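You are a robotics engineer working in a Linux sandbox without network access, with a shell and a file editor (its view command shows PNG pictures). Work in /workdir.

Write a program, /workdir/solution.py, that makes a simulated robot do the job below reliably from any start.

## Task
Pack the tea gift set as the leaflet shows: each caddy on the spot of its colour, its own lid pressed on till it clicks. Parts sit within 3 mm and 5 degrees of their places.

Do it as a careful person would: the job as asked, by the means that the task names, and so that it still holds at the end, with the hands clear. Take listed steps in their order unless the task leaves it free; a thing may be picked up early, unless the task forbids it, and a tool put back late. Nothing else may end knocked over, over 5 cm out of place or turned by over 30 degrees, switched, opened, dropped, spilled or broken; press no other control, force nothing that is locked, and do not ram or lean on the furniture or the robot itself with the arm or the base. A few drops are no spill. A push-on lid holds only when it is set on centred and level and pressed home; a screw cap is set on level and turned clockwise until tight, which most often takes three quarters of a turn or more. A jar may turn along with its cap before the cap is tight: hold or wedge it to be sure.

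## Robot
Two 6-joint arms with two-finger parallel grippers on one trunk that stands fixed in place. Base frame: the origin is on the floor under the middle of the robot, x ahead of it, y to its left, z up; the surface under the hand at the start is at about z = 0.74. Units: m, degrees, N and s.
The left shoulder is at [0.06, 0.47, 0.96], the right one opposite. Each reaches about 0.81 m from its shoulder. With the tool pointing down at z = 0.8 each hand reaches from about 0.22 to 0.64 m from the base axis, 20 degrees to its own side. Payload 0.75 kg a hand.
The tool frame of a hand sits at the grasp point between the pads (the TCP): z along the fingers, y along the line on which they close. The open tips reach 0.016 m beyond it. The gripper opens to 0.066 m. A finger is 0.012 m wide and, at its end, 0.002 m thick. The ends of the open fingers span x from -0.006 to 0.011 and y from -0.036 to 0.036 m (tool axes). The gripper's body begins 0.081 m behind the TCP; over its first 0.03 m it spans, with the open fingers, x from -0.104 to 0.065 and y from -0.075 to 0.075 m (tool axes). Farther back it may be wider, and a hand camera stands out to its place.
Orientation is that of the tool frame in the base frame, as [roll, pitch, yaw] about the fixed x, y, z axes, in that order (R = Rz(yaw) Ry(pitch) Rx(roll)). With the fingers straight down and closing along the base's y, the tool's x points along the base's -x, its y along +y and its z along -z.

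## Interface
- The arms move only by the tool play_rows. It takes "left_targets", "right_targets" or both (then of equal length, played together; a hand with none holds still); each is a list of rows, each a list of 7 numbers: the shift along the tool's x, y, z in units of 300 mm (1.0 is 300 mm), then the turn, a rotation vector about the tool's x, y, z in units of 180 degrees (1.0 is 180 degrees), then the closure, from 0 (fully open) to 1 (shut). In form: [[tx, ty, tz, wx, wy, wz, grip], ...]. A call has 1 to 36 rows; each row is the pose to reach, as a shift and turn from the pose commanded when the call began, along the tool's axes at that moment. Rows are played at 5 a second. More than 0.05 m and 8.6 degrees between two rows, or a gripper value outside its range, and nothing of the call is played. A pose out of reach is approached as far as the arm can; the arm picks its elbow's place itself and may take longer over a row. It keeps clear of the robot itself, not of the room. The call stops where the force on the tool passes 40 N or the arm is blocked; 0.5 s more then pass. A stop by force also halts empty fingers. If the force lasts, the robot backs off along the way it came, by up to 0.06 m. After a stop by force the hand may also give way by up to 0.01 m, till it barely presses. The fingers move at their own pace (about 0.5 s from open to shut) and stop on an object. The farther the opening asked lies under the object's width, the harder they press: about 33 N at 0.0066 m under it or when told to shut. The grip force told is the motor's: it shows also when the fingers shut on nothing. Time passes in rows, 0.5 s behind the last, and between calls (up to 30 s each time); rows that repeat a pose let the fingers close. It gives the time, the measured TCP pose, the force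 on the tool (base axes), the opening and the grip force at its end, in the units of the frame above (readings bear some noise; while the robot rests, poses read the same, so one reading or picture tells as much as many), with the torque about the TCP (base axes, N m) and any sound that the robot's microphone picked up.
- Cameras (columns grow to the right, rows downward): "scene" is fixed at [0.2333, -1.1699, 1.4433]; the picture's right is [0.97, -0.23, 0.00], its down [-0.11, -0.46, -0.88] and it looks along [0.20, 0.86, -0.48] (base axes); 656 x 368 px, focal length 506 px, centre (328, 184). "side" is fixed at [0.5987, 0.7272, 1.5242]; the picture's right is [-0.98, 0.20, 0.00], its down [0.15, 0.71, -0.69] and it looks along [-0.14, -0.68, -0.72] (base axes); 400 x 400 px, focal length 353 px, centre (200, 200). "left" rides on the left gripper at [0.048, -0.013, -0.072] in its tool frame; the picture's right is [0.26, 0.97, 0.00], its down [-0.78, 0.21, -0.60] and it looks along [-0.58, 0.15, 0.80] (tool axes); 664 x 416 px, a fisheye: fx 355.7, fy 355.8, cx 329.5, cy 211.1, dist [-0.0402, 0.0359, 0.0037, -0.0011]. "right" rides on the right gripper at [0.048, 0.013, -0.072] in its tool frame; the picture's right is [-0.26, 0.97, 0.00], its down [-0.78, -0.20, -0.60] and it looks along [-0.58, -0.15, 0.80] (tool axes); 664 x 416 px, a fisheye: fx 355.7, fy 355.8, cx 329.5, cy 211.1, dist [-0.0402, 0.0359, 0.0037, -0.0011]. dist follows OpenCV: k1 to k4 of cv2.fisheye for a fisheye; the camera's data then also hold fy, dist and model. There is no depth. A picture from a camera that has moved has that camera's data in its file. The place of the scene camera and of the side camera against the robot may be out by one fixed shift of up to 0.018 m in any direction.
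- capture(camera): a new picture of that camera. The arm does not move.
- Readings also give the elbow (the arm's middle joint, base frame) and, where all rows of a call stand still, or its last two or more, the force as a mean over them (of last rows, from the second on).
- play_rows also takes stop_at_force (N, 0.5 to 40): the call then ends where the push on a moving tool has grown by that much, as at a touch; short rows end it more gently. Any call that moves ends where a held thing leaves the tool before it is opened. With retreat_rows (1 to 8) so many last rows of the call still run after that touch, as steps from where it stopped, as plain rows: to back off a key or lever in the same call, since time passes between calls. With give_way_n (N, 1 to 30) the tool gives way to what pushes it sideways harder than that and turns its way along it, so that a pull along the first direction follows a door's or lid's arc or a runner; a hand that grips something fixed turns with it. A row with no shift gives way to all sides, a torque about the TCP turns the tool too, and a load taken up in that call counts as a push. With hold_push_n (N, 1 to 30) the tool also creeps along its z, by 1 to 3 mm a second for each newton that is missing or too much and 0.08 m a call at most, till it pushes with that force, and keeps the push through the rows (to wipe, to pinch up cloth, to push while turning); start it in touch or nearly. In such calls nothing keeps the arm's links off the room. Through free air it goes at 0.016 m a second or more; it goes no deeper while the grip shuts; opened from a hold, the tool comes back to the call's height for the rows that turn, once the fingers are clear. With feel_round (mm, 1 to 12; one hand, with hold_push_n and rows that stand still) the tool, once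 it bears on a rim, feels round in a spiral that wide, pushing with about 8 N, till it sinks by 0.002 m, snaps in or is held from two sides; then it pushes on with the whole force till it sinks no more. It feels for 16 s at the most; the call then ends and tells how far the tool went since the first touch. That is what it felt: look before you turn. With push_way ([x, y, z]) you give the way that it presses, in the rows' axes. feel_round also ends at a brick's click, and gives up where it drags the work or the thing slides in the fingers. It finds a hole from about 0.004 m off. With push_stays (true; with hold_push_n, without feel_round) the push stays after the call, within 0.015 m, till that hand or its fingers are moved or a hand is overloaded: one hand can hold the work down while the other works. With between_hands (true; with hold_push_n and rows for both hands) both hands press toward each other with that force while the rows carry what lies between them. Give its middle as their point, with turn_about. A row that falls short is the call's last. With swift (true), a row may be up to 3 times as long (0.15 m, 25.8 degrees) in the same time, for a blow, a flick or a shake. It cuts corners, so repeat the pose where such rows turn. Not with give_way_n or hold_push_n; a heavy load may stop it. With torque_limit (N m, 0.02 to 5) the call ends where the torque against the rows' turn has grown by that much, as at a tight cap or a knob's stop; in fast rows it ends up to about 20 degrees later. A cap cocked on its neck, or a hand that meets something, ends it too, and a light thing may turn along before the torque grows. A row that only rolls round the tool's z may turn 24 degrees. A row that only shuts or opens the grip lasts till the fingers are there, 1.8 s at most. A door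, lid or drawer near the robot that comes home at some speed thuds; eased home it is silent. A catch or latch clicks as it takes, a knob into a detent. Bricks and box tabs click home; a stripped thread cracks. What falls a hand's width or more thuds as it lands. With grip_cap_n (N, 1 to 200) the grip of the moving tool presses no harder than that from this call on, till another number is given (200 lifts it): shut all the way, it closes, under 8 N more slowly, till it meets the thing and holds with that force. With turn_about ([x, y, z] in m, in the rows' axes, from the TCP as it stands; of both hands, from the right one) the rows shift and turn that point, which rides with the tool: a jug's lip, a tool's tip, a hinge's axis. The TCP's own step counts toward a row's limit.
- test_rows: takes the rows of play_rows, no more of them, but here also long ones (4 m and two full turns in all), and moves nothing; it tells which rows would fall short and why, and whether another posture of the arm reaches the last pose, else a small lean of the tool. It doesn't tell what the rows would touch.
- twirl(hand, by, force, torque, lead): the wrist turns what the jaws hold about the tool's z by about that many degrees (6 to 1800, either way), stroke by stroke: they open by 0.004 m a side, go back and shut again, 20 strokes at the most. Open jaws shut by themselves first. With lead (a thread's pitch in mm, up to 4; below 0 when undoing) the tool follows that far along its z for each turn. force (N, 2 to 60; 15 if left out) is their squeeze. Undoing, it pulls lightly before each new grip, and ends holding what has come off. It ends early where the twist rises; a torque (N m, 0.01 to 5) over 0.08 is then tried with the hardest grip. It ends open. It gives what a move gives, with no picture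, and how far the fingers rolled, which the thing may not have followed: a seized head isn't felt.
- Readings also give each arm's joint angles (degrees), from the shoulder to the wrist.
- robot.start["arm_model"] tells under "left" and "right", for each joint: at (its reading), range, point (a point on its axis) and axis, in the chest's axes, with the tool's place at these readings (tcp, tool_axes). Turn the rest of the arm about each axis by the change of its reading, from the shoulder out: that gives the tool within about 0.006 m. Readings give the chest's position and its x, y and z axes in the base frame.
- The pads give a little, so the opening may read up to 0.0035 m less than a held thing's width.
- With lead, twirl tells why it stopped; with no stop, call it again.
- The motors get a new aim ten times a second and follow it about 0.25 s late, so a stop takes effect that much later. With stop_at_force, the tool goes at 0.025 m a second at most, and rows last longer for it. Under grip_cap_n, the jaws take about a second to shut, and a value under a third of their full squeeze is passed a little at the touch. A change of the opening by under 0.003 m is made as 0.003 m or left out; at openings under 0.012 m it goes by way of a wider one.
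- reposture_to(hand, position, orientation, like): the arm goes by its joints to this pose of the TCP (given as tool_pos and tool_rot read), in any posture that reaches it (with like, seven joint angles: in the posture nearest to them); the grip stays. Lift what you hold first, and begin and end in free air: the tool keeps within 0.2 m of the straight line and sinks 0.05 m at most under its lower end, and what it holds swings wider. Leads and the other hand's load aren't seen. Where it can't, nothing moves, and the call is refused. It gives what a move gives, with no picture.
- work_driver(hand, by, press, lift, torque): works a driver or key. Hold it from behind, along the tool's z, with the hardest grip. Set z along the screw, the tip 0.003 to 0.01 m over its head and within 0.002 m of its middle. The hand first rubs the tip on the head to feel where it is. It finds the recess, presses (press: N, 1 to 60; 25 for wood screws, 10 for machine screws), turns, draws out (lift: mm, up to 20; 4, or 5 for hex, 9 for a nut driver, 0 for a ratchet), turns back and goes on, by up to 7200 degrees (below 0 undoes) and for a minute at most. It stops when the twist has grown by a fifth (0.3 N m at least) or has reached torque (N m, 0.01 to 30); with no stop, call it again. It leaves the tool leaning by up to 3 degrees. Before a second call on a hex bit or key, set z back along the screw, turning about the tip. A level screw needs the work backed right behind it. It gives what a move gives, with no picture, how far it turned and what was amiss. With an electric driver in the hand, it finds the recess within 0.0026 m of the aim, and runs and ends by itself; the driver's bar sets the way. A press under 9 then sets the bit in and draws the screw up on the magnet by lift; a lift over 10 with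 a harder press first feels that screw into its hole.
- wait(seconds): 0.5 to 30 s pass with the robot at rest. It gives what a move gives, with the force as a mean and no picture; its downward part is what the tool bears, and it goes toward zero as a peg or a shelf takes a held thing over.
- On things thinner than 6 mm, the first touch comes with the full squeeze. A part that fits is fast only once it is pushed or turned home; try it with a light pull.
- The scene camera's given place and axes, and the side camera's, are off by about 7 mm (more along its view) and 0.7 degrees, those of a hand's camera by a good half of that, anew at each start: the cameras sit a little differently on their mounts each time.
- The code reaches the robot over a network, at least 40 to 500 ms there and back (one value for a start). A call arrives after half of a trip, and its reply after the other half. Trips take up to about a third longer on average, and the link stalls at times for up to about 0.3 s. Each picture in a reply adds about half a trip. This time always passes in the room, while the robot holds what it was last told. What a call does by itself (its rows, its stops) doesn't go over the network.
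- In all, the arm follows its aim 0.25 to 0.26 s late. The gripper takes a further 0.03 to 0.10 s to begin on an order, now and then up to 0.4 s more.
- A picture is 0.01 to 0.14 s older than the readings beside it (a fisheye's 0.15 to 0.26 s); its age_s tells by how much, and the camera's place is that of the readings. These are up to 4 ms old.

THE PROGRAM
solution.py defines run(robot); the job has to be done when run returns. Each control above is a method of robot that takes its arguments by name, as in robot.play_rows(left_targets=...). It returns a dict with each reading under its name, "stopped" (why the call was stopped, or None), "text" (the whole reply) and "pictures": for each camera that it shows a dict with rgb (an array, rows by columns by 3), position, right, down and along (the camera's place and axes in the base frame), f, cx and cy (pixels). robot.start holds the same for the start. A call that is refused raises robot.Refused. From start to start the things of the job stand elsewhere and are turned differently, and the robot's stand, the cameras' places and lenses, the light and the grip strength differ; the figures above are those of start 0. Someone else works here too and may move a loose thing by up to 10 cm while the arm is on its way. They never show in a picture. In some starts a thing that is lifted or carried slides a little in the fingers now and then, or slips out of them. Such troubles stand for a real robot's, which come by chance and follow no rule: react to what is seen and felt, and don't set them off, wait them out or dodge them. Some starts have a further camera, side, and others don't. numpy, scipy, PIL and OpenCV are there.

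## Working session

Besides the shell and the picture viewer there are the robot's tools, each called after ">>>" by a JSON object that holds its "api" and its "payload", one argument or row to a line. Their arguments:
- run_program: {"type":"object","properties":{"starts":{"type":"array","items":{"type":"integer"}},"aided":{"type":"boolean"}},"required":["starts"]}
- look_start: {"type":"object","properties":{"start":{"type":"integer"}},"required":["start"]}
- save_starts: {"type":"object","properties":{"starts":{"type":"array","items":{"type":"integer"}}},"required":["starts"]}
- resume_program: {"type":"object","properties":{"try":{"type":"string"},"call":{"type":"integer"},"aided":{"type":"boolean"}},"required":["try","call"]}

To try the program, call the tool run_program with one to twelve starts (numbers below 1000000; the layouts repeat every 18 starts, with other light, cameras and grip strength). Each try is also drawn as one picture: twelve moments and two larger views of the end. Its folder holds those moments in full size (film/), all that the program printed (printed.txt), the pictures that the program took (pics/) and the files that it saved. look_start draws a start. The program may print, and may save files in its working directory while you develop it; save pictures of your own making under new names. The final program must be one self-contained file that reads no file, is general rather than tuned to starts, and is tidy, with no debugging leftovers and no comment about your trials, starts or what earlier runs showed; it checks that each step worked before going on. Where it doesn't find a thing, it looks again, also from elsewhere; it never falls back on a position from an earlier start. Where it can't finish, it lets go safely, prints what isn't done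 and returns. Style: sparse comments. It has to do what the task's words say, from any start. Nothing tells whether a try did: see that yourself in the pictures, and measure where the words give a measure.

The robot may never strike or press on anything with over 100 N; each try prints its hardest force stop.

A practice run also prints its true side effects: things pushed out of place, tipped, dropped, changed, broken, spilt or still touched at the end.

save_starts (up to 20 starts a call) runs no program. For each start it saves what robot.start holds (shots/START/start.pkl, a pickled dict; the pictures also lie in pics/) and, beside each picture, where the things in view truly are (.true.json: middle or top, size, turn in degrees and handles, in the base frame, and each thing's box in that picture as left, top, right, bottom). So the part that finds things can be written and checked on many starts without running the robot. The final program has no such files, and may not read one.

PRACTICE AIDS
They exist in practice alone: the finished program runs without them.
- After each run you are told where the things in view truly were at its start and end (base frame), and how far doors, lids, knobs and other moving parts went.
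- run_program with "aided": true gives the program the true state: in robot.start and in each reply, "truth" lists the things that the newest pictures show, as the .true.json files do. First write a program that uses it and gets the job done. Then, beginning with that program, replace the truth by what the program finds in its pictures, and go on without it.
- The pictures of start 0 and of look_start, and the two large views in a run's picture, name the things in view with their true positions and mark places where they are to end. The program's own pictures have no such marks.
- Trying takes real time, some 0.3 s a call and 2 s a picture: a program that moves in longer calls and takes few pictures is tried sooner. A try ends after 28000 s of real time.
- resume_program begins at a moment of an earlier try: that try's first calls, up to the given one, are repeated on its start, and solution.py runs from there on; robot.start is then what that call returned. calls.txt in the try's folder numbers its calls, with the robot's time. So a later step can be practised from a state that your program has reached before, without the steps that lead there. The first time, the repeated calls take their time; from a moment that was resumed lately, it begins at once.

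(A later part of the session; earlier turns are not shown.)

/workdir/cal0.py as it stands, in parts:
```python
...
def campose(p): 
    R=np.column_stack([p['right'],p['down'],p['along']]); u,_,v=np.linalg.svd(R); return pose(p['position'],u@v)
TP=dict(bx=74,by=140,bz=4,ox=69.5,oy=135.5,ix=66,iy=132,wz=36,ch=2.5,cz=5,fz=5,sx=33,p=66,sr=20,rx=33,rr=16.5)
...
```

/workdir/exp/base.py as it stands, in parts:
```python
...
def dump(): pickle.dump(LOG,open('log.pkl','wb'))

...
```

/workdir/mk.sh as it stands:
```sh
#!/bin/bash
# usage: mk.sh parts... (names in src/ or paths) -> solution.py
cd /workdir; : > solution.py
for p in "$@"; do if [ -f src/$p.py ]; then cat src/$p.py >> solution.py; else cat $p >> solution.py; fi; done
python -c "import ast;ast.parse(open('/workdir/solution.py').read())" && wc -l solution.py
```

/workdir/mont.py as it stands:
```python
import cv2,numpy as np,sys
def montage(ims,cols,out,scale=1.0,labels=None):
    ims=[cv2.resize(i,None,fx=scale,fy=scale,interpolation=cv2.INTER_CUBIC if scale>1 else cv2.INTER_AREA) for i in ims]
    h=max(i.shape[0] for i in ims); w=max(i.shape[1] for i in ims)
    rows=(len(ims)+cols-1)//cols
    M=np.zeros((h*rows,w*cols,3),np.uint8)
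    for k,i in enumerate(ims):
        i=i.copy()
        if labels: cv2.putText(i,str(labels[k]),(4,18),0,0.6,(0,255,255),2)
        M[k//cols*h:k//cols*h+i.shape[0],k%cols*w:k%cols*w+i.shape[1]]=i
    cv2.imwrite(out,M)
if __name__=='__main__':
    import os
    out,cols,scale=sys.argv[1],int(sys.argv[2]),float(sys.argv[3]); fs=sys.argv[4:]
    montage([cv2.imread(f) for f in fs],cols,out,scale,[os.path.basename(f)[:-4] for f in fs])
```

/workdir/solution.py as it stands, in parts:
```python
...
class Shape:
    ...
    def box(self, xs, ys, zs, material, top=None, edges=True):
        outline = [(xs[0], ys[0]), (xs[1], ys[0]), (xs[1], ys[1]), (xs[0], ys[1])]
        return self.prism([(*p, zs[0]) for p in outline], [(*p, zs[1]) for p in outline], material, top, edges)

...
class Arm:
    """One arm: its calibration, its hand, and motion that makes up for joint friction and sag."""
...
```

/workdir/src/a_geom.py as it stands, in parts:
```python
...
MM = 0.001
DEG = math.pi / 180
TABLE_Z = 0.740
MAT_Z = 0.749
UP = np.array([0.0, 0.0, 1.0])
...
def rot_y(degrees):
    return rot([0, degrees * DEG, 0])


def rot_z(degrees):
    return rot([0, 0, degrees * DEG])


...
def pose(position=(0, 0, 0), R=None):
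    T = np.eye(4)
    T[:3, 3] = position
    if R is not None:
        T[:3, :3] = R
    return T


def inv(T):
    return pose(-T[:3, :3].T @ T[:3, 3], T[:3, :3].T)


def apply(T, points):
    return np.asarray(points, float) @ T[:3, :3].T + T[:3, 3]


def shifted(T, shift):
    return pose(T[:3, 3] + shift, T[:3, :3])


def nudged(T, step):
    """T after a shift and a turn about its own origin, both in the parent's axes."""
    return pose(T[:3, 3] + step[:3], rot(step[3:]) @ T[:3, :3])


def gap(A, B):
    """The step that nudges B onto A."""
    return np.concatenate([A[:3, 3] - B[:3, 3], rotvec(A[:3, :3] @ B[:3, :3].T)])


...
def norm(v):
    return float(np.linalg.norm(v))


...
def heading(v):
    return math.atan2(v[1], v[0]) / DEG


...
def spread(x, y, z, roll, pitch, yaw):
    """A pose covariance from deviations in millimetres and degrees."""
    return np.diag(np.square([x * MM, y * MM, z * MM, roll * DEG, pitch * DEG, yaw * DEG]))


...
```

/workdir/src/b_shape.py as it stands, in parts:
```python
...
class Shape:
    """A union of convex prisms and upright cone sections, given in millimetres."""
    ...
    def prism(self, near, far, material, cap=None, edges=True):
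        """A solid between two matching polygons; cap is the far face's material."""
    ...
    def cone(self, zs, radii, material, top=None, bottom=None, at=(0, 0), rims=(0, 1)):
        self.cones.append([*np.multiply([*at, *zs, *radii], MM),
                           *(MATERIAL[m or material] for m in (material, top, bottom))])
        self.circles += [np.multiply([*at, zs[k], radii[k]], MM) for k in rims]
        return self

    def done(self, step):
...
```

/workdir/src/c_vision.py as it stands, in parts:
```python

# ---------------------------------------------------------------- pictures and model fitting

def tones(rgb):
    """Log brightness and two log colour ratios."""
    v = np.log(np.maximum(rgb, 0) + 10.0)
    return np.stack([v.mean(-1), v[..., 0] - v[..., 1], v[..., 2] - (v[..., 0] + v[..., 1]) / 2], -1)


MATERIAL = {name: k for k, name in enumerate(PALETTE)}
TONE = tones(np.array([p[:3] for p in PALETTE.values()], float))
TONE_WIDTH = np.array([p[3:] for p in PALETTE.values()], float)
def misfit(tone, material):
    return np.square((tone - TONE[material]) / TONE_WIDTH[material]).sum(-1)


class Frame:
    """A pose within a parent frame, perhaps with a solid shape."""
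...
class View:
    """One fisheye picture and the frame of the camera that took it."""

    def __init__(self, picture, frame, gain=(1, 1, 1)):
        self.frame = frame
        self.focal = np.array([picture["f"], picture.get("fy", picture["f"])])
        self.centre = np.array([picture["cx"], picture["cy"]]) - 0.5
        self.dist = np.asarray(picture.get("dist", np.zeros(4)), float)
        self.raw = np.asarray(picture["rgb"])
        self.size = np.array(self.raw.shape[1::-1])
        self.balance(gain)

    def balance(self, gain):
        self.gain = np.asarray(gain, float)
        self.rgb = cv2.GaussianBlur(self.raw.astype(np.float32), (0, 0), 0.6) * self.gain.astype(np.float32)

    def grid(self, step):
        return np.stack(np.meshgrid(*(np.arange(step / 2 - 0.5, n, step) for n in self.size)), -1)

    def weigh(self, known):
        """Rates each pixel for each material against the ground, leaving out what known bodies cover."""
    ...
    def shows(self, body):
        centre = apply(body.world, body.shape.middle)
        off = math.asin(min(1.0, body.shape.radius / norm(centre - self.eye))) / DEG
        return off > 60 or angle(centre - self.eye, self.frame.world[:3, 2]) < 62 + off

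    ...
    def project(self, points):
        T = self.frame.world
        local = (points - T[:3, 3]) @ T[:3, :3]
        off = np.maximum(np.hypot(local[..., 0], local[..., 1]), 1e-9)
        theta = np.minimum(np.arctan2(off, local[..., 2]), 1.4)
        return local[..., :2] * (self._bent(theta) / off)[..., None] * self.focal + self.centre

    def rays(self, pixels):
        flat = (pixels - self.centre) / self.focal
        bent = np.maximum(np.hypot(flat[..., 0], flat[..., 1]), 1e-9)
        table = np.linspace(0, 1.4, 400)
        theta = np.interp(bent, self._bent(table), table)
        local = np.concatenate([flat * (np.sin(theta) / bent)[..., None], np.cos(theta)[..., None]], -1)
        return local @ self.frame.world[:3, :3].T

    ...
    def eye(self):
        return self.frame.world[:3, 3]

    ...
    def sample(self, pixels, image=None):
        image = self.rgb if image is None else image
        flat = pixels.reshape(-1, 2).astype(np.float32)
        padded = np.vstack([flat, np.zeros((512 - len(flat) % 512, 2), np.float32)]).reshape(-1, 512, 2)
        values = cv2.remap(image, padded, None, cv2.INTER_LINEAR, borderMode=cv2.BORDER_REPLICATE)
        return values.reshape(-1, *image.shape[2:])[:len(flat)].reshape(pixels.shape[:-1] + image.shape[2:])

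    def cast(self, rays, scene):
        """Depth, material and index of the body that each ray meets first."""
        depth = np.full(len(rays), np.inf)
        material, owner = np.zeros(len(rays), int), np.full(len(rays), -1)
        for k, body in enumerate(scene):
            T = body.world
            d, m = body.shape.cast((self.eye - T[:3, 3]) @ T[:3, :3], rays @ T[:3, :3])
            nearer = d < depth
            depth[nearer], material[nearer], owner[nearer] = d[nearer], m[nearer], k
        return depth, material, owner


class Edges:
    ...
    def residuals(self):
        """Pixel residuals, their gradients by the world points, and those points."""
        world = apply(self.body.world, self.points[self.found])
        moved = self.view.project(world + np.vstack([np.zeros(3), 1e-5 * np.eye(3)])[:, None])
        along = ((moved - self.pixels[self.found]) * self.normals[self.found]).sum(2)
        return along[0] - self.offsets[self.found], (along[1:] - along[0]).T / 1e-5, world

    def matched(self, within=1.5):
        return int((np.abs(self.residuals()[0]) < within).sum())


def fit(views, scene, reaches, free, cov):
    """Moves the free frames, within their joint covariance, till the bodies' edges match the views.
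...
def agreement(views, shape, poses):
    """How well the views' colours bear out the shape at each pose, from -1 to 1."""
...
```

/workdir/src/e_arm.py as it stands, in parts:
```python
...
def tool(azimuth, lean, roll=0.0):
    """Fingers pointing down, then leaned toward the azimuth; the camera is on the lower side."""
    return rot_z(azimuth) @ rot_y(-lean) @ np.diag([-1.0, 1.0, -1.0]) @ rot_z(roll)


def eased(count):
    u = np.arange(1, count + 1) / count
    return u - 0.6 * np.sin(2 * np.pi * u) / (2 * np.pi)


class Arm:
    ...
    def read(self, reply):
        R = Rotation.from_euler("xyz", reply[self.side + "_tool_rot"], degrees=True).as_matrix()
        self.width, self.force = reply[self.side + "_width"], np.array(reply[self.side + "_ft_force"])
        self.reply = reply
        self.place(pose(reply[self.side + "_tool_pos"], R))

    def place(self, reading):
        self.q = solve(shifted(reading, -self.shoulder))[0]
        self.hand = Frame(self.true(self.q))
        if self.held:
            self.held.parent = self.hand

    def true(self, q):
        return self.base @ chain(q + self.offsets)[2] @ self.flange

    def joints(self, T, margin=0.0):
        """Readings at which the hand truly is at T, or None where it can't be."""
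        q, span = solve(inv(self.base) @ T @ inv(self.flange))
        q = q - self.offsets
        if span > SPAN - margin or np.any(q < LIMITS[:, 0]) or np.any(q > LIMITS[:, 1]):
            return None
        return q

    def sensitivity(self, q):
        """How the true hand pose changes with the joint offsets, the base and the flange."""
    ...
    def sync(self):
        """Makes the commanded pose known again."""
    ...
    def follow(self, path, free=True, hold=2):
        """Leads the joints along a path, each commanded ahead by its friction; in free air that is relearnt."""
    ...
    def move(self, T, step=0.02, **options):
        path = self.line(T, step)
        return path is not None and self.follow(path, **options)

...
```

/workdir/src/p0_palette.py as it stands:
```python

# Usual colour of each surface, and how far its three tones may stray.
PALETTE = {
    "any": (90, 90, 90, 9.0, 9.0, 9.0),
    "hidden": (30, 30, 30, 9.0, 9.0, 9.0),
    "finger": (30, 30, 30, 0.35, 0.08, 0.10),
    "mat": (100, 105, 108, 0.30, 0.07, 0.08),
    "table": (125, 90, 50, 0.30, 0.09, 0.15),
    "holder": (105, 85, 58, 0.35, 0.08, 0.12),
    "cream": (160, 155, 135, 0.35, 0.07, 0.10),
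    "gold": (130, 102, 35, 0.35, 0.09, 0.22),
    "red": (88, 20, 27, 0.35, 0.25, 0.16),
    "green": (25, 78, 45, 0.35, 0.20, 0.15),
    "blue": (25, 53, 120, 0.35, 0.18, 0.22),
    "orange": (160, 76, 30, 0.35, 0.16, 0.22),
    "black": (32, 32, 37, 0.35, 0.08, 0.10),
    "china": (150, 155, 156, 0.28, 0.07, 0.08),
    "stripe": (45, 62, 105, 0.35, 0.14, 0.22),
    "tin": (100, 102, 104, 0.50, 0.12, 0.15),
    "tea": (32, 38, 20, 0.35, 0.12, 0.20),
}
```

View /workdir/v/a.png

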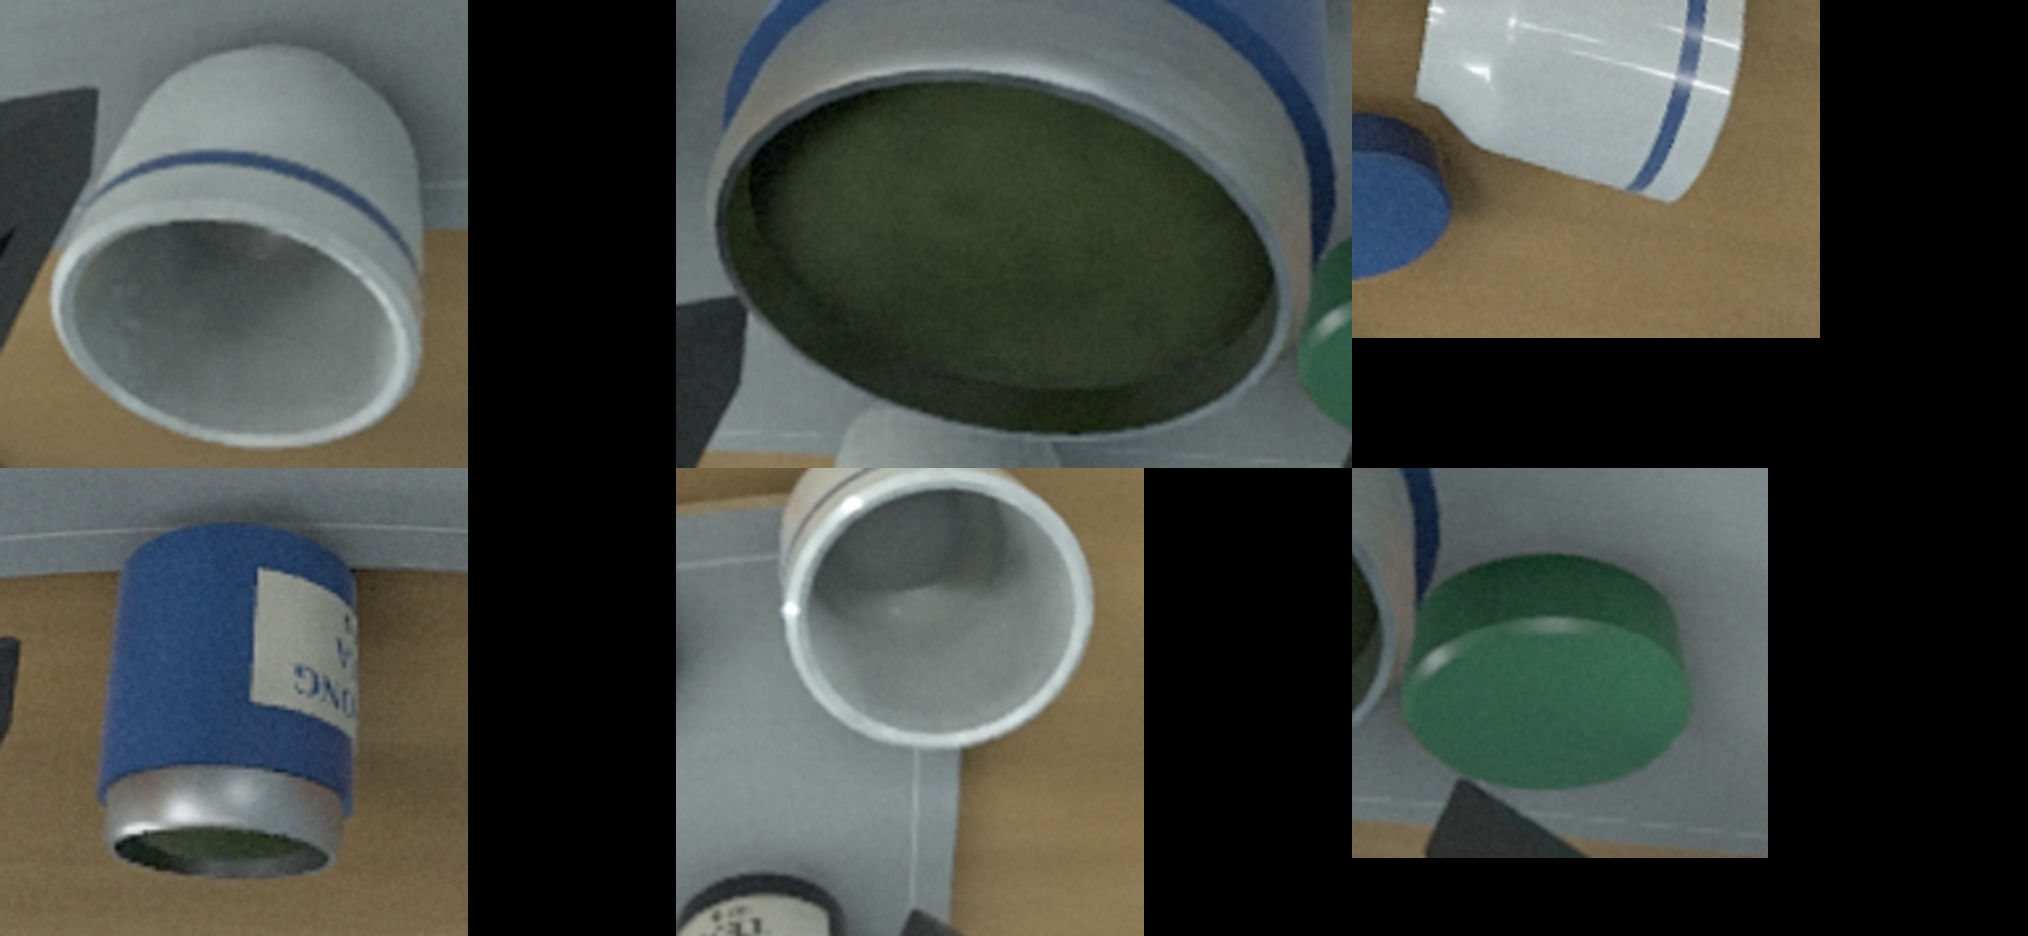

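```bash
cd /workdir && python - <<'E'
s=open('src/p0_palette.py').read()
s=s.replace('''    "china": (150, 155, 156, 0.28, 0.07, 0.08),
''','''    "china": (128, 134, 134, 0.28, 0.07, 0.08),
    "rim": (160, 168, 170, 0.25, 0.07, 0.08),
    "bowl": (95, 98, 96, 0.40, 0.07, 0.09),
''')
open('src/p0_palette.py','w').write(s)
s=open('src/c_vision.py').read()
s=s.replace('''    """One fisheye picture and the frame of the camera that took it."""

    def __init__(self, picture, frame, gain=(1, 1, 1)):
        self.frame = frame
''','''    """One fisheye picture, the frame of the camera that took it, and the fingers in front of it."""

    def __init__(self, picture, frame, fingers, gain):
        self.frame, self.fingers = frame, fingers
''')
s=s.replace("for k, body in enumerate(scene):","for k, body in enumerate([*scene, *self.fingers]):")
s=s.replace("""        self.gain = np.asarray(gain, float)
""","""        self.gain = np.array(gain, float)
""")
open('src/c_vision.py','w').write(s)
E
cat > src/d_models.py <<'E'

# ---------------------------------------------------------------- the parts of the set

COLOURS = ("green", "blue", "orange", "black")
PITCH = 66
FLOOR = 8
ROW = 33


class Kind:
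    """What a thing is: its family and colour, its shape in its own frame and its weight in newtons."""

    def __init__(self, family, shape, weight=0.0, colour=""):
        self.family, self.shape, self.weight, self.colour = family, shape, weight, colour
        self.name = f"{colour} {family}".strip()


def finger_shape(sign):
    shape = Shape().prism([(-1.2, 0, 16.75), (8.8, 0, 16.75), (8.8, sign * 1.65, 16.75), (-1.2, sign * 1.65, 16.75)],
                          [(-15.8, sign * 4, -25), (17.3, sign * 4, -25), (17.3, sign * 19.5, -25),
                           (-15.8, sign * 19.5, -25)], "finger")
    knuckle = [(-16.8, -24), (18.3, -24), (38, -36), (40, -50), (30, -75), (-24, -75)]
    return shape.prism([(x, -sign, z) for x, z in knuckle], [(x, sign * 22, z) for x, z in knuckle],
                       "hidden", edges=False).done(2)


def tray_shape(colours):
    shape = Shape().box((-75.8, 75.8), (-141.9, 141.9), (0, 7.9), "red")
    shape.box((-66.2, 66.2), (-132.2, 132.2), (7.9, FLOOR), "cream")
    profile = [(66.2, 132.2, 7.9), (70.2, 136.3, 7.9), (70.2, 136.3, 36.6), (67.6, 133.7, 39.6), (66.2, 132.2, 39.6)]
    for s in (-1, 1):
        shape.prism([(s * x, -y, z) for x, y, z in profile], [(s * x, y, z) for x, y, z in profile], "gold")
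        shape.prism([(-x, s * y, z) for x, y, z in profile], [(x, s * y, z) for x, y, z in profile], "gold")
        shape.box((-6, 6), (s * 126, s * 132.2), (FLOOR, 39.6), "hidden", edges=False)
        for y in (-PITCH, 0, PITCH):
            shape.box((s * 60, s * 66.2), (y - 6, y + 6), (FLOOR, 39.6), "hidden", edges=False)
    for k, colour in enumerate(colours):
        shape.cone((FLOOR, FLOOR + 0.05), (22.5, 22.5), colour, at=(ROW, (1.5 - k) * PITCH), rims=(1,))
    return shape.done(6)


def divider_shape(length, notches, from_top):
    shape = Shape()
    cuts = [-length / 2, *(n + d for n in notches for d in (-2, 2)), length / 2]
    for a, b in zip(cuts[::2], cuts[1::2]):
        outline = [(a + 3 * (a == cuts[0]), 0), (b - 3 * (b == cuts[-1]), 0), (b, 5), (b, 31), (a, 31), (a, 5)]
        shape.prism([(x, -1.55, z) for x, z in outline], [(x, 1.55, z) for x, z in outline], "red")
    for n in notches:
        shape.box((n - 2, n + 2), (-1.55, 1.55), (0, 16) if from_top else (16, 31), "red")
        shape.box((n - 6, n + 6), (-1.7, 1.7), (16, 31.2) if from_top else (0, 16), "hidden", edges=False)
    return shape.done(5)


def holder_shape(length):
    xs = (-length / 2, length / 2)
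    return Shape().box(xs, (2.7, 10), (0, 12), "holder").box(xs, (-10, -2.7), (0, 12), "holder").done(5)


def caddy_shape(colour):
    shape = Shape().cone((0, 46), (24, 24), colour).cone((46, 55), (22.3, 22.3), "tin", rims=(0,))
    shape.cone((55, 58), (22.3, 21.2), "tin", rims=(1,))
    return shape.cone((58, 58.05), (20.4, 20.4), "tea", rims=(1,)).done(3)


def lid_shape(colour):
    return Shape().cone((0, 13), (24, 24), colour).cone((13, 14), (24, 23), colour, rims=(1,)).done(3)


def cup_shape():
    shape = Shape().cone((0, 4), (16, 16), "china").cone((4, 12), (16, 22.5), "china", rims=(1,))
    shape.cone((12, 37.5), (22.5, 24.3), "china", rims=(1,)).cone((37.5, 40), (24.3, 24.5), "stripe", rims=(1,))
    shape.cone((40, 47), (24.5, 25), "china", top="rim", rims=(1,))
    return shape.cone((47, 47.05), (22, 22), "bowl", rims=(1,)).done(3)


FINGERS = {sign: finger_shape(sign) for sign in (-1, 1)}
TABLE = Kind("table", Shape().box((275, 900), (-700, 1200), (-30, 0), "table", edges=False).done(12))
MAT = Kind("mat", Shape().box((-180, 180), (-450, 450), (-9, 0), "mat").done(12))
TRAY = Kind("tray", tray_shape(["any"] * 4))
LONG = Kind("long divider", divider_shape(262, (-PITCH, 0, PITCH), True), 0.2)
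SHORT = Kind("short divider", divider_shape(129.5, (0,), False), 0.1)
HOLDERS = {LONG: Kind("holder", holder_shape(160)), SHORT: Kind("holder", holder_shape(80))}
CADDIES = {colour: Kind("caddy", caddy_shape(colour), 0.6, colour) for colour in COLOURS}
LIDS = {colour: Kind("lid", lid_shape(colour), 0.1, colour) for colour in COLOURS}
CUP = Kind("cup", cup_shape(), 0.5)
E
cat > src/f_world.py <<'E'

# ---------------------------------------------------------------- what is known about the room

ARM_PRIOR = np.diag(np.square([*np.multiply([0.7, 0.5, 0.5, 2.5, 2.5, 2.5], DEG), 9 * MM, 4 * MM, 3 * MM,
                               *[0.25 * DEG] * 3, *[1.0 * MM] * 3, *[0.5 * DEG] * 3]))
ARM_DRIFT = np.diag(np.square([*np.multiply([0.02, 0.02, 0.03, 0.06, 0.06, 0.06], DEG), *[0.12 * MM] * 3, *[0] * 9]))
ON_GROUND = spread(3, 3, 0.2, 0.2, 0.2, 2)


class Thing(Frame):
    def __init__(self, kind, T):
        super().__init__(T, None, kind.shape)
        self.kind, self.packed, self.lost = kind, False, False
        self.expected = self.matched = 0

    def correct(self, step):
        self.T = nudged(self.T, step)


def camera_pose(picture):
    u, _, v = np.linalg.svd(np.column_stack([picture["right"], picture["down"], picture["along"]]))
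    return pose(picture["position"], u @ v)


def flat_poses(xs, ys, yaws, z=MAT_Z):
    places = np.stack(np.meshgrid(xs, ys, [z]), -1).reshape(-1, 3)
    poses = np.repeat([pose(R=rot_z(yaw)) for yaw in yaws], len(places), 0)
    poses[:, :3, 3] = np.tile(places, (len(yaws), 1))
    return poses


class World:
    """The things and the arms' calibrations, under one covariance that every picture narrows."""

    def __init__(self, robot):
        self.robot, self.things, self.slots, self.cov = robot, [], {}, np.zeros((0, 0))
        self.table = Thing(TABLE, pose([0, 0, TABLE_Z]))
        self.arms = [Arm(robot, "left"), Arm(robot, "right")]
        for arm in self.arms:
            self.reset(arm, ARM_PRIOR)

    def reset(self, owner, cov):
        if owner not in self.slots:
            self.slots[owner] = slice(len(self.cov), len(self.cov) + len(cov))
            self.cov = np.pad(self.cov, (0, len(cov)))
        slot = self.slots[owner]
        self.cov[slot], self.cov[:, slot] = 0, 0
        self.cov[slot, slot] = cov

    def loosen(self, owner, cov):
        self.cov[self.slots[owner], self.slots[owner]] += cov

    def add(self, kind, T, cov):
        thing = Thing(kind, T)
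        self.things.append(thing)
        self.reset(thing, cov)
        return thing

    def all(self, family):
        return [thing for thing in self.things if thing.kind.family == family]

    def scene(self, view):
        return [self.table] + [thing for thing in self.things if not thing.lost and view.shows(thing)]

    def view(self, arm, picture=None):
        """A picture from the hand, with the hand where its calibration puts it."""
        picture = picture or self.robot.capture(camera=arm.side)["pictures"][arm.side]
        arm.place(camera_pose(picture) @ inv(arm.mount))
        fingers = [Frame(pose([0, sign * arm.width / 2, 0]), arm.hand, FINGERS[sign]) for sign in (-1, 1)]
        view = View(picture, Frame(arm.camera, arm.hand), fingers, arm.gain)
        view.arm, view.q = arm, arm.q
        self.balance(view)
        return view

    def balance(self, view):
        """Scales the picture's colours till the large surfaces show their usual ones."""
        pixels = view.grid(14).reshape(-1, 2)
        seen = view.sample(pixels)
        if self.all("mat"):
            material = view.cast(view.rays(pixels), self.scene(view))[1]
            plain = np.isin(material, [MATERIAL[name] for name in ("mat", "cream", "table")])
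            plain &= misfit(tones(seen), material) < 25
        else:
            material, tone = np.full(len(seen), MATERIAL["mat"]), tones(seen)
            plain = (np.abs(tone[:, 1:]).max(1) < 0.2) & (seen.mean(1) > 55) & (view.rays(pixels)[:, 2] < -0.6)
        if plain.sum() > 25:
            view.balance(view.gain * np.median(USUAL[material[plain]] / np.maximum(seen[plain], 1), 0))
            view.arm.gain = view.gain

    def fit_camera(self, view):
        """Places the camera on the hand by the outline of the fingers."""
        fit([view], [], {finger: 40 for finger in view.fingers}, [view.frame], spread(3, 3, 3, 0.35, 0.35, 0.35))
        view.arm.camera = view.frame.T

    def learn(self, view):
        """Fits the hand and everything known to the view; things that don't match it are left out."""
        arm, hand, scene = view.arm, view.frame.parent, self.scene(view)
        self.loosen(arm, ARM_DRIFT)
        for thing in self.things:
            thing.expected = thing.matched = 0
        things = scene[1:]
        while things:
            free = [hand, *things]
            start = [frame.T for frame in free]
            H = np.zeros((6 * len(free), len(self.cov)))
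            H[:6, self.slots[arm]] = arm.sensitivity(view.q)
            for k, thing in enumerate(things, 1):
                H[6 * k:6 * k + 6, self.slots[thing]] = np.eye(6)
            before = H @ self.cov @ H.T
            before[:6, :6] += spread(0.15, 0.15, 0.15, 0.03, 0.03, 0.03) + 0.002 * np.diag(np.diag(before)[:6])
            reaches = {thing: self.doubt(view, thing, before, k) for k, thing in enumerate(things, 1)}
            view.edges, after = fit([view], scene, reaches, free, before)
            for edge in view.edges:
                edge.body.expected, edge.body.matched = edge.expected, edge.matched()
            change = np.concatenate([gap(frame.T, T) for frame, T in zip(free, start)])
            for frame, T in zip(free, start):
                frame.T = T
            good = [thing for thing in things if thing.matched >= 0.3 * thing.expected or not thing.matched]
            if len(good) == len(things):
                gain = self.cov @ H.T @ np.linalg.inv(before)
                self.cov = self.cov - gain @ (before - after) @ gain.T
                self.cov = (self.cov + self.cov.T) / 2
                for owner, slot in self.slots.items():
                    owner.correct(gain[slot] @ change)
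                break
            things = good
        hand.T = arm.true(view.q)
        return view

    @staticmethod
    def doubt(view, thing, cov, k):
        """How many pixels off the thing's edges may be."""
        centre, G = apply(thing.world, thing.shape.middle), np.zeros((6, len(cov)))
        G[:, 6 * k:6 * k + 6] = np.eye(6)
        if thing.parent is None:
            G[:, :6] = -np.eye(6)
            G[:3, 3:6] = -np.cross(np.eye(3), centre - view.frame.parent.T[:3, 3]).T
        variance, size = np.diag(G @ cov @ G.T), min(thing.shape.radius, 0.15)
        error = math.sqrt(variance[:3].sum() + variance[3:].sum() * size ** 2 / 2)
        return float(np.clip(2 * error * view.focal[0] / max(norm(centre - view.eye) - size / 2, 0.09), 4, 40))

    def look(self, arm):
        return self.learn(self.view(arm))

    def refresh(self, views):
        """Brings older views up to the present calibration, ready for a search."""
        for view in views:
            view.frame.parent.T = view.arm.true(view.q)
            view.weigh([thing for thing in self.scene(view) if thing.kind not in (TABLE, MAT)])

    def find(self, kind, views, poses, cov, reach=12, tries=3):
        """The best pose, near one of those given, at which colours and edges both show the kind."""
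        scores, found = agreement(views, kind.shape, poses), []
        for _ in range(tries):
            best = scores.argmax()
            if scores[best] < 0.02:
                break
            thing = Thing(kind, poses[best])
            scores[np.linalg.norm(poses[:, :3, 3] - thing.T[:3, 3], axis=1) < 0.015] = -1
            showing = [view for view in views if view.shows(thing)]
            scene = [self.table, thing] + [other for other in self.things if not other.lost]
            edges, _ = fit(showing, scene, {thing: reach}, [thing], cov)
            share = sum(edge.matched() for edge in edges) / (sum(edge.expected for edge in edges) + 15)
            found.append((share, agreement(views, kind.shape, thing.T[None])[0], thing.T))
        return max(found, key=lambda f: f[0] + f[1], default=(0, 0, None))
E
python - <<'E'
s=open('/workdir/src/c_vision.py').read()
s=s.replace("TONE = tones(np.array([p[:3] for p in PALETTE.values()], float))","USUAL = np.array([p[:3] for p in PALETTE.values()], float)\nTONE = tones(USUAL)")
open('/workdir/src/c_vision.py','w').write(s)
E
cat > dev.py <<'E'
import pickle,numpy as np,cv2,glob,time,sys,os,json
np.set_printoptions(precision=4,suppress=True,linewidth=200)
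def load(*parts):
    ns={}
    for p in parts: exec(compile(open(f'/workdir/src/{p}.py').read(),f'/workdir/src/{p}.py','exec'),ns)
    return ns
BASE=('a_geom','p0_palette','b_shape','c_vision','d_models','e_arm','f_world')
OFF={s:(0,0) for s in range(18)}; OFF.update({1:(0,-.05),3:(.05,0),16:(.05,0),6:(0,-.1),11:(0,-.1),7:(.05,-.1),17:(.05,.05)})
class Fake:
    def __init__(s,start): s.start=start
def drawv(view,edges=None,scale=1.5,gamma=0.75):
    im=cv2.resize((255*(view.raw[:,:,::-1]/255.)**gamma).astype(np.uint8),None,fx=scale,fy=scale,interpolation=cv2.INTER_CUBIC)
    for e in (edges if edges is not None else view.edges):
        if e.view is not view or not len(e.points): continue
        T=e.body.world; px=view.project(e.points@T[:3,:3].T+T[:3,3]); ok=np.zeros(len(px),int)
        ok[e.found]=1+(np.abs(e.residuals()[0])<1.5)
        for p,o in zip(px,ok): cv2.circle(im,tuple(np.round(((p+.5)*scale-.5)*16).astype(int)),int(12*scale),[(0,0,255),(0,255,255),(0,255,0)][o],-1,cv2.LINE_AA,4)
    return im
E
cat > t12.py <<'E'
from dev import *
from mont import montage
globals().update(load(*BASE))
ims=[]
for s in range(18):
    st=pickle.load(open(f'shots/{s}/start.pkl','rb')); w=World(Fake(st)); row=f'{s}'
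    for arm in w.arms:
        t0=time.time(); v=w.view(arm,st['pictures'][arm.side]); w.fit_camera(v); w.refresh([v])
        P=flat_poses(np.arange(.42,.72,.012),np.arange(-.25,.2,.012),(-6,0,6)); sc=agreement([v],TRAY.shape,P); T=P[sc.argmax()]
        row+=f' | {arm.side} hand {arm.hand.T[:3,3].round(2)} gain {v.gain.round(2)} sc {sc.max():.2f} err {((T[:2,3]-OFF[s]-[.54,-.02])*1e3).round()} {time.time()-t0:.1f}s'
    print(row)
E
python t12.py
```

```text
0 | left hand [0.32 0.15 1.03] gain [1.15 1.09 1.13] sc 0.09 err [ 12. -26.] 0.2s | right hand [ 0.33 -0.11  0.99] gain [1.13 1.1  1.13] sc 0.17 err [ 0. -2.] 0.1s
1 | left hand [0.32 0.14 1.  ] gain [1.24 1.18 1.21] sc 0.07 err [-12.   0.] 0.1s | right hand [ 0.33 -0.12  1.03] gain [1.23 1.18 1.2 ] sc 0.16 err [  0. -12.] 0.2s
2 | left hand [0.35 0.23 1.09] gain [1.23 1.12 1.14] sc 0.06 err [-12. -38.] 0.2s | right hand [ 0.34 -0.07  0.96] gain [1.14 1.07 1.11] sc 0.20 err [12. -2.] 0.1s
3 | left hand [0.32 0.15 1.06] gain [1.23 1.2  1.35] sc 0.14 err [-2. -2.] 0.1s | right hand [ 0.26 -0.12  1.08] gain [0.96 0.97 1.11] sc 0.16 err [ 10. -14.] 0.1s
4 | left hand [0.26 0.12 1.08] gain [1.08 1.01 1.07] sc 0.13 err [24. -2.] 0.1s | right hand [ 0.33 -0.13  1.05] gain [1.02 0.98 1.04] sc 0.15 err [12. 22.] 0.1s
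5 | left hand [0.33 0.12 1.05] gain [1.18 1.15 1.25] sc 0.18 err [-12.  22.] 0.1s | right hand [ 0.27 -0.1   1.08] gain [0.98 0.98 1.06] sc 0.17 err [ 0. 58.] 0.1s
6 | left hand [0.28 0.07 1.05] gain [1.28 1.19 1.21] sc 0.11 err [ 12. -10.] 0.1s | right hand [ 0.42 -0.27  1.03] gain [0.95 1.19 1.39] sc 0.12 err [  0. -34.] 0.1s
7 | left hand [0.34 0.08 1.04] gain [1.17 1.23 1.35] sc 0.07 err [-2.  2.] 0.1s | right hand [ 0.32 -0.15  1.04] gain [1.22 1.23 1.34] sc 0.22 err [-14.  50.] 0.1s
8 | left hand [0.38 0.24 1.03] gain [1.33 1.17 1.16] sc 0.03 err [ 12. -14.] 0.1s | right hand [ 0.28 -0.08  1.08] gain [0.95 0.92 0.98] sc 0.14 err [ 12. -50.] 0.1s
9 | left hand [0.37 0.19 1.02] gain [1.16 1.12 1.16] sc 0.06 err [ 0. 22.] 0.1s | right hand [ 0.27 -0.09  1.08] gain [1.06 1.04 1.1 ] sc 0.20 err [12. 46.] 0.1s
10 | left hand [0.37 0.19 1.  ] gain [1.22 1.16 1.24] sc 0.03 err [12. -2.] 0.1s | right hand [ 0.31 -0.16  1.05] gain [1.08 1.   1.06] sc 0.17 err [ 24. -14.] 0.1s
11 | left hand [0.35 0.06 0.96] gain [1.33 1.32 1.45] sc 0.07 err [-12.   2.] 0.1s | right hand [ 0.31 -0.17  1.05] gain [1.05 1.   1.04] sc 0.13 err [-12. -22.] 0.1s
12 | left hand [0.32 0.15 1.01] gain [1.3  1.3  1.39] sc 0.12 err [-12.  10.] 0.1s | right hand [ 0.33 -0.11  1.01] gain [1.26 1.19 1.24] sc 0.06 err [-24.  10.] 0.1s
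13 | left hand [0.39 0.22 0.99] gain [1.25 1.2  1.25] sc 0.04 err [-72. -98.] 0.1s | right hand [ 0.34 -0.11  1.02] gain [1.21 1.22 1.27] sc 0.12 err [-12.  -2.] 0.1s
14 | left hand [0.32 0.14 1.02] gain [1.01 0.94 0.98] sc 0.10 err [12. -2.] 0.1s | right hand [ 0.33 -0.12  1.04] gain [1.16 1.1  1.19] sc 0.16 err [ 24. -14.] 0.2s
15 | left hand [0.31 0.17 1.07] gain [1.12 1.04 1.1 ] sc 0.07 err [ 12. -14.] 0.1s | right hand [ 0.27 -0.11  1.07] gain [1.17 1.12 1.18] sc 0.19 err [ 0. 22.] 0.1s
16 | left hand [0.35 0.22 1.08] gain [0.94 0.9  0.95] sc 0.04 err [-14.  -2.] 0.1s | right hand [ 0.26 -0.12  1.07] gain [0.87 0.82 0.84] sc 0.17 err [-14.  -2.] 0.1s
17 | left hand [0.44 0.3  0.99] gain [1.22 1.07 1.09] sc 0.04 err [-14.  -4.] 0.1s | right hand [ 0.34 -0.1   1.04] gain [0.97 0.92 0.99] sc 0.18 err [22. -4.] 0.1s
```

```bash
cd /workdir && python - <<'E'
s=open('src/f_world.py').read()
s=s.replace('''                gain = self.cov @ H.T @ np.linalg.inv(before)
                self.cov = self.cov - gain @ (before - after) @ gain.T
                self.cov = (self.cov + self.cov.T) / 2
                for owner, slot in self.slots.items():
                    owner.correct(gain[slot] @ change)
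                break
''','''                self.absorb(H, before, after, change)
                break
''')
s=s.replace('''    def learn(self, view):''','''    def absorb(self, H, before, after, change):
        """Spreads what was learnt about the quantities H over everything that is tied to them."""
        gain = self.cov @ H.T @ np.linalg.inv(before)
        cov = self.cov - gain @ (before - after) @ gain.T
        self.cov = (cov + cov.T) / 2
        for owner, slot in self.slots.items():
            owner.correct(gain[slot] @ change)

    def anchor(self, view, thing, seen):
        """Takes in that the view shows the thing roughly at a given place."""
        hand, H = view.frame.parent, np.zeros((3, len(self.cov)))
        carry = np.hstack([np.eye(3), np.cross(np.eye(3), seen - hand.T[:3, 3]).T])
        H[:, self.slots[view.arm]] = -carry @ view.arm.sensitivity(view.q)
        H[:, self.slots[thing]] = np.eye(3, 6)
        self.absorb(H, H @ self.cov @ H.T + np.eye(3) * (10 * MM) ** 2, 0, seen - thing.T[:3, 3])
        hand.T = view.arm.true(view.q)

    def learn(self, view):''')
open('src/f_world.py','w').write(s)
E
cat > exp/e6.py <<'E'

import pickle,time
LOG=[]
class Rec:
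    def __init__(s,r): s.r=r; s.start=r.start
    def __getattr__(s,n): return getattr(s.r,n)
def travel(arm,T):
    q=arm.joints(T)
    if not arm.synced: arm.sync()
    g=gap(T,arm.true(arm.q)); n=math.ceil(max(norm(g[:3])/0.025,np.abs(q-arm.q).max()/(6*DEG),1))
    arm.follow([arm.q+(q-arm.q)*u for u in eased(n)],hold=3)
def viewpoint(arm,target,distance,turn=0,lean=0,roll=0,floor=0.13):
    for extra in range(0,60,5):
        R=tool(heading(target-arm.shoulder)+turn,lean+extra,roll)
        p=target-distance*R@rot_y(-24)@UP-R@arm.mount[:3,3]
        low=(np.array([[0,.04,.017],[0,-.04,.017],[.07,.08,-.08],[.07,-.08,-.08]])@R.T+p)[:,2].min()
        T=pose(p+UP*max(0,MAT_Z+floor-low),R)
        if arm.joints(T,0.004) is not None: return T
def park(arm): travel(arm,pose(arm.shoulder+[0.24,0,0.08],tool(0,0)))
def shot(w,arm,tag):
    r=w.robot.capture(camera=arm.side); p=r['pictures'][arm.side]
    LOG.append(dict(tag=tag,side=arm.side,picture=p,width=arm.width,truth=r.get('truth')))
    return w.view(arm,p)
def run(robot):
    w=World(robot); left,right=w.arms
    for arm in w.arms: w.fit_camera(w.view(arm,robot.start['pictures'][arm.side]))
    park(right); tray=None
    for arm in w.arms:
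        sg=1 if arm is left else -1
        travel(arm,viewpoint(arm,np.array([.55,-.03,MAT_Z]),.36,sg*10,0))
        v=shot(w,arm,'first'); v.weigh([])
        P=flat_poses(np.arange(.40,.75,.012),np.arange(-.3,.25,.012),(-6,0,6)); T=P[agreement([v],TRAY.shape,P).argmax()]
        if tray is None:
            tray=w.add(TRAY,T,spread(50,50,.01,.001,.001,5)); w.add(MAT,T@pose([-.055,0,0]),spread(30,30,.01,.001,.001,5))
        w.anchor(v,tray,T[:3,3]); w.learn(v); print(arm.side,tray.matched,tray.expected,tray.T[:3,3].round(4),heading(tray.T[:3,0]))
        for dy,d,turn,lean,roll in((0,.27,-35,-5,0),(0,.24,35,10,0),(.03,.2,0,30,20),(.05,.17,-10,0,-20)):
            travel(arm,viewpoint(arm,tray.T[:3,3]+[0,sg*dy,0],d,sg*turn,lean,roll)); v=w.learn(shot(w,arm,'tray')); print(arm.side,tray.matched,tray.expected,tray.T[:3,3].round(4),heading(tray.T[:3,0]))
        for x,y in((.38,.04),(.66,.24),(.40,.26),(.66,.48),(.40,.48)):
            travel(arm,viewpoint(arm,np.array([x,sg*y,MAT_Z]),.33,0,-15)); w.learn(shot(w,arm,'area'))
        T=robot.start['truth']; rng=np.random.default_rng(int(arm.q[0]*1e4)%1000)
        if arm is left:
            C=[t for t in T if 'cup' in t['name'] or 'caddy' in t['name']]; C.sort(key=lambda t:-t['tilt']+rng.uniform(0,15))
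            for t in C[:5]:
                V=viewpoint(arm,np.array(t['centre']),.15,rng.uniform(-30,30),rng.uniform(0,30),0,.085)
                if V is not None: travel(arm,V); w.learn(shot(w,arm,'close'))
        else:
            t=[t for t in T if 'cover' in t['name']][0]
            for turn,lean,d in((-40,0,.22),(40,10,.22),(0,25,.16)):
                V=viewpoint(arm,np.array(t['centre']),d,turn,lean,0,.135)
                if V is not None: travel(arm,V); w.learn(shot(w,arm,'close'))
        arm.move(shifted(arm.hand.T,[-.02,0,.05])); park(arm)
    if abs(tray.T[1,3]+.07)<.015:
        travel(right,pose([.42,-.22,1.02],tool(60,52)))
        for az in(-30,-120,60):
            travel(left,pose([.50,.0+.0,.96],tool(az,0)) if left.joints(pose([.50,0,.96],tool(az,0))) is not None else pose([.45,.06,.96],tool(az,0))); shot(w,right,'hand'); LOG[-1]['other']=left.hand.T; LOG[-1]['cam']=right.hand.T@right.camera
    pickle.dump((robot.start,LOG),open('log.pkl','wb'))
E
./mk.sh a_geom p0_palette b_shape c_vision d_models e_arm f_world exp/e6.py
```

```text
975 solution.py
```

>>> {"api": "run_program", "payload": {
  "starts": [19,21],
  "aided": true
}}

```text
start 19: the program crashed; ended at 153 s after 64 calls; force stops 0; side effects: none; picture: runs/008_start19/film.png
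truly, at the start (base frame, m): long divider middle [0.485, -0.27, 0.765], turned 0.0 degrees; short divider middle [0.33, -0.07, 0.765], turned -90.0 degrees; short divider middle [0.37, -0.07, 0.765], turned -90.0 degrees; short divider middle [0.41, -0.07, 0.765], turned -90.0 degrees; green tea caddy middle [0.445, 0.267, 0.778], turned 146.0 degrees; tea cup middle [0.603, 0.164, 0.773], turned 12.0 degrees; blue tea caddy middle [0.679, 0.299, 0.775], turned -165.0 degrees; tea cup middle [0.399, 0.438, 0.763], turned -15.0 degrees; orange tea caddy middle [0.441, 0.151, 0.778], turned -26.0 degrees; tea cup middle [0.381, 0.043, 0.773], turned 75.0 degrees; black tea caddy middle [0.321, 0.222, 0.778], turned -15.0 degrees; tea cup middle [0.345, -0.186, 0.773], turned 54.0 degrees; case cover middle [0.518, -0.457, 0.803], turned 172.0 degrees; green caddy lid middle [0.534, 0.313, 0.756], turned -122.0 degrees; blue caddy lid middle [0.466, 0.4, 0.752], turned -1.0 degrees; orange caddy lid middle [0.579, 0.395, 0.753], turned 111.0 degrees
truly, at the end (base frame, m): long divider middle [0.485, -0.27, 0.765], turned 0.0 degrees; short divider middle [0.33, -0.07, 0.765], turned -90.0 degrees; short divider middle [0.37, -0.07, 0.765], turned -90.0 degrees; short divider middle [0.41, -0.07, 0.765], turned -90.0 degrees; green tea caddy middle [0.445, 0.267, 0.778], turned 146.0 degrees; tea cup middle [0.603, 0.164, 0.773], turned 12.0 degrees; blue tea caddy middle [0.679, 0.299, 0.775], turned -165.0 degrees; tea cup middle [0.399, 0.438, 0.763], turned -15.0 degrees; orange tea caddy middle [0.441, 0.151, 0.778], turned -26.0 degrees; tea cup middle [0.381, 0.043, 0.773], turned 75.0 degrees; black tea caddy middle [0.321, 0.222, 0.778], turned -15.0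 degrees; tea cup middle [0.345, -0.186, 0.773], turned 54.0 degrees; case cover middle [0.518, -0.457, 0.803], turned 172.0 degrees; green caddy lid middle [0.534, 0.313, 0.756], turned -122.0 degrees; blue caddy lid middle [0.466, 0.4, 0.752], turned -1.0 degrees; orange caddy lid middle [0.579, 0.395, 0.753], turned 111.0 degrees
left 364 377 [ 0.5452 -0.0627  0.749 ] -0.7400309302970136
left 253 302 [ 0.5491 -0.0599  0.749 ] 0.4298916925150241
left 316 321 [ 0.5488 -0.0606  0.749 ] 0.5938717130027326
left 280 290 [ 0.5488 -0.0607  0.749 ] 0.6065933785888104
left 266 273 [ 0.549  -0.0609  0.749 ] 0.6415969742262186
right 394 429 [ 0.5469 -0.0642  0.749 ] 0.6402940399190842
right 313 320 [ 0.5469 -0.0639  0.749 ] 0.6684178904263758
right 304 315 [ 0.5468 -0.0638  0.749 ] 0.6675974614945417
right 233 237 [ 0.5466 -0.0638  0.749 ] 0.6354055482814602
right 305 316 [ 0.5466 -0.0638  0.749 ] 0.6305213881220301
Traceback (most recent call last):
  File "solution.py", line 974, in run
    travel(left,pose([.50,.0+.0,.96],tool(az,0)) if left.joints(pose([.50,0,.96],tool(az,0))) is not None else pose([.45,.06,.96],tool(az,0))); shot(w,right,'hand'); LOG[-1]['other']=left.hand.T; LOG[-1]['cam']=right.hand.T@right.camera
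    ~~~~~~^^^^^^^^^^^^^^^^^^^^^^^^^^^^^^^^^^^^^^^^^^^^^^^^^^^^^^^^^^^^^^^^^^^^^^^^^^^^^^^^^^^^^^^^^^^^^^^^^^^^^^^^^^^^^^^^^^^^^^^^^^^^^^^^^^^^
  File "solution.py", line 929, in travel
    g=gap(T,arm.true(arm.q)); n=math.ceil(max(norm(g[:3])/0.025,np.abs(q-arm.q).max()/(6*DEG),1))
                                                                       ~^~~~~~
TypeError: unsupported operand type(s) for -: 'NoneType' and 'float'

start 21: the program ran to its end; ended at 117 s after 63 calls; force stops 0; side effects: none; picture: runs/008_start21/film.png
truly, at the start (base frame, m): long divider middle [0.535, -0.22, 0.765], turned 0.0 degrees; short divider middle [0.38, -0.02, 0.765], turned -90.0 degrees; short divider middle [0.42, -0.02, 0.765], turned -90.0 degrees; short divider middle [0.46, -0.02, 0.765], turned -90.0 degrees; green tea caddy middle [0.692, 0.453, 0.773], turned -26.0 degrees; tea cup middle [0.764, 0.341, 0.763], turned -106.0 degrees; blue tea caddy middle [0.605, 0.447, 0.774], turned -66.0 degrees; tea cup middle [0.642, 0.176, 0.773], turned 141.0 degrees; orange tea caddy middle [0.491, 0.296, 0.778], turned 14.0 degrees; tea cup middle [0.36, 0.16, 0.773], turned -115.0 degrees; black tea caddy middle [0.574, 0.275, 0.778], turned -62.0 degrees; tea cup middle [0.377, 0.263, 0.773], turned 159.0 degrees; case cover middle [0.527, -0.434, 0.803], turned -74.0 degrees; green caddy lid middle [0.657, 0.262, 0.756], turned 3.0 degrees; blue caddy lid middle [0.442, 0.107, 0.756], turned -39.0 degrees; orange caddy lid middle [0.468, 0.399, 0.756], turned 165.0 degrees
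truly, at the end (base frame, m): long divider middle [0.535, -0.22, 0.765], turned 0.0 degrees; short divider middle [0.38, -0.02, 0.765], turned -90.0 degrees; short divider middle [0.42, -0.02, 0.765], turned -90.0 degrees; short divider middle [0.46, -0.02, 0.765], turned -90.0 degrees; green tea caddy middle [0.692, 0.453, 0.773], turned -26.0 degrees; tea cup middle [0.764, 0.341, 0.763], turned -106.0 degrees; blue tea caddy middle [0.605, 0.447, 0.774], turned -66.0 degrees; tea cup middle [0.642, 0.176, 0.773], turned 141.0 degrees; orange tea caddy middle [0.491, 0.296, 0.778], turned 14.0 degrees; tea cup middle [0.36, 0.16, 0.773], turned -115.0 degrees; black tea caddy middle [0.574, 0.275, 0.778], turned -62.0 degrees; tea cup middle [0.377, 0.263, 0.773], turned 159.0 degrees; case cover middle [0.527, -0.434, 0.803], turned -74.0 degrees; green caddy lid middle [0.657, 0.262, 0.756], turned 3.0 degrees; blue caddy lid middle [0.442, 0.107, 0.756], turned -39.0 degrees; orange caddy lid middle [0.468, 0.399, 0.756], turned 165.0 degrees
left 331 341 [ 0.5869 -0.0308  0.749 ] -1.2871180401848379
left 259 304 [ 0.5892 -0.0265  0.749 ] -0.09525023192144849
left 313 315 [ 0.5884 -0.0263  0.749 ] -0.4018520508428861
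left 282 293 [ 0.5886 -0.0265  0.749 ] -0.40383815779082255
left 246 248 [ 0.5888 -0.0264  0.749 ] -0.3857572365095789
right 299 317 [ 0.5921 -0.0235  0.749 ] -0.2854199764443741
right 311 316 [ 0.5935 -0.0221  0.749 ] -0.05999976869717752
right 320 327 [ 0.5935 -0.0221  0.749 ] -0.044395727088161314
right 263 270 [ 0.5935 -0.0219  0.749 ] -0.07466639603092588
right 298 303 [ 0.5936 -0.0217  0.749 ] -0.0685431066860043
```

```bash
cd /workdir; cat runs/008_start19/printed.txt
```

```text
left 364 377 [ 0.5452 -0.0627  0.749 ] -0.7400309302970136
left 253 302 [ 0.5491 -0.0599  0.749 ] 0.4298916925150241
left 316 321 [ 0.5488 -0.0606  0.749 ] 0.5938717130027326
left 280 290 [ 0.5488 -0.0607  0.749 ] 0.6065933785888104
left 266 273 [ 0.549  -0.0609  0.749 ] 0.6415969742262186
right 394 429 [ 0.5469 -0.0642  0.749 ] 0.6402940399190842
right 313 320 [ 0.5469 -0.0639  0.749 ] 0.6684178904263758
right 304 315 [ 0.5468 -0.0638  0.749 ] 0.6675974614945417
right 233 237 [ 0.5466 -0.0638  0.749 ] 0.6354055482814602
right 305 316 [ 0.5466 -0.0638  0.749 ] 0.6305213881220301
Traceback (most recent call last):
  File "solution.py", line 974, in run
    travel(left,pose([.50,.0+.0,.96],tool(az,0)) if left.joints(pose([.50,0,.96],tool(az,0))) is not None else pose([.45,.06,.96],tool(az,0))); shot(w,right,'hand'); LOG[-1]['other']=left.hand.T; LOG[-1]['cam']=right.hand.T@right.camera
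    ~~~~~~^^^^^^^^^^^^^^^^^^^^^^^^^^^^^^^^^^^^^^^^^^^^^^^^^^^^^^^^^^^^^^^^^^^^^^^^^^^^^^^^^^^^^^^^^^^^^^^^^^^^^^^^^^^^^^^^^^^^^^^^^^^^^^^^^^^^
  File "solution.py", line 929, in travel
    g=gap(T,arm.true(arm.q)); n=math.ceil(max(norm(g[:3])/0.025,np.abs(q-arm.q).max()/(6*DEG),1))
                                                                       ~^~~~~~
TypeError: unsupported operand type(s) for -: 'NoneType' and 'float'
```

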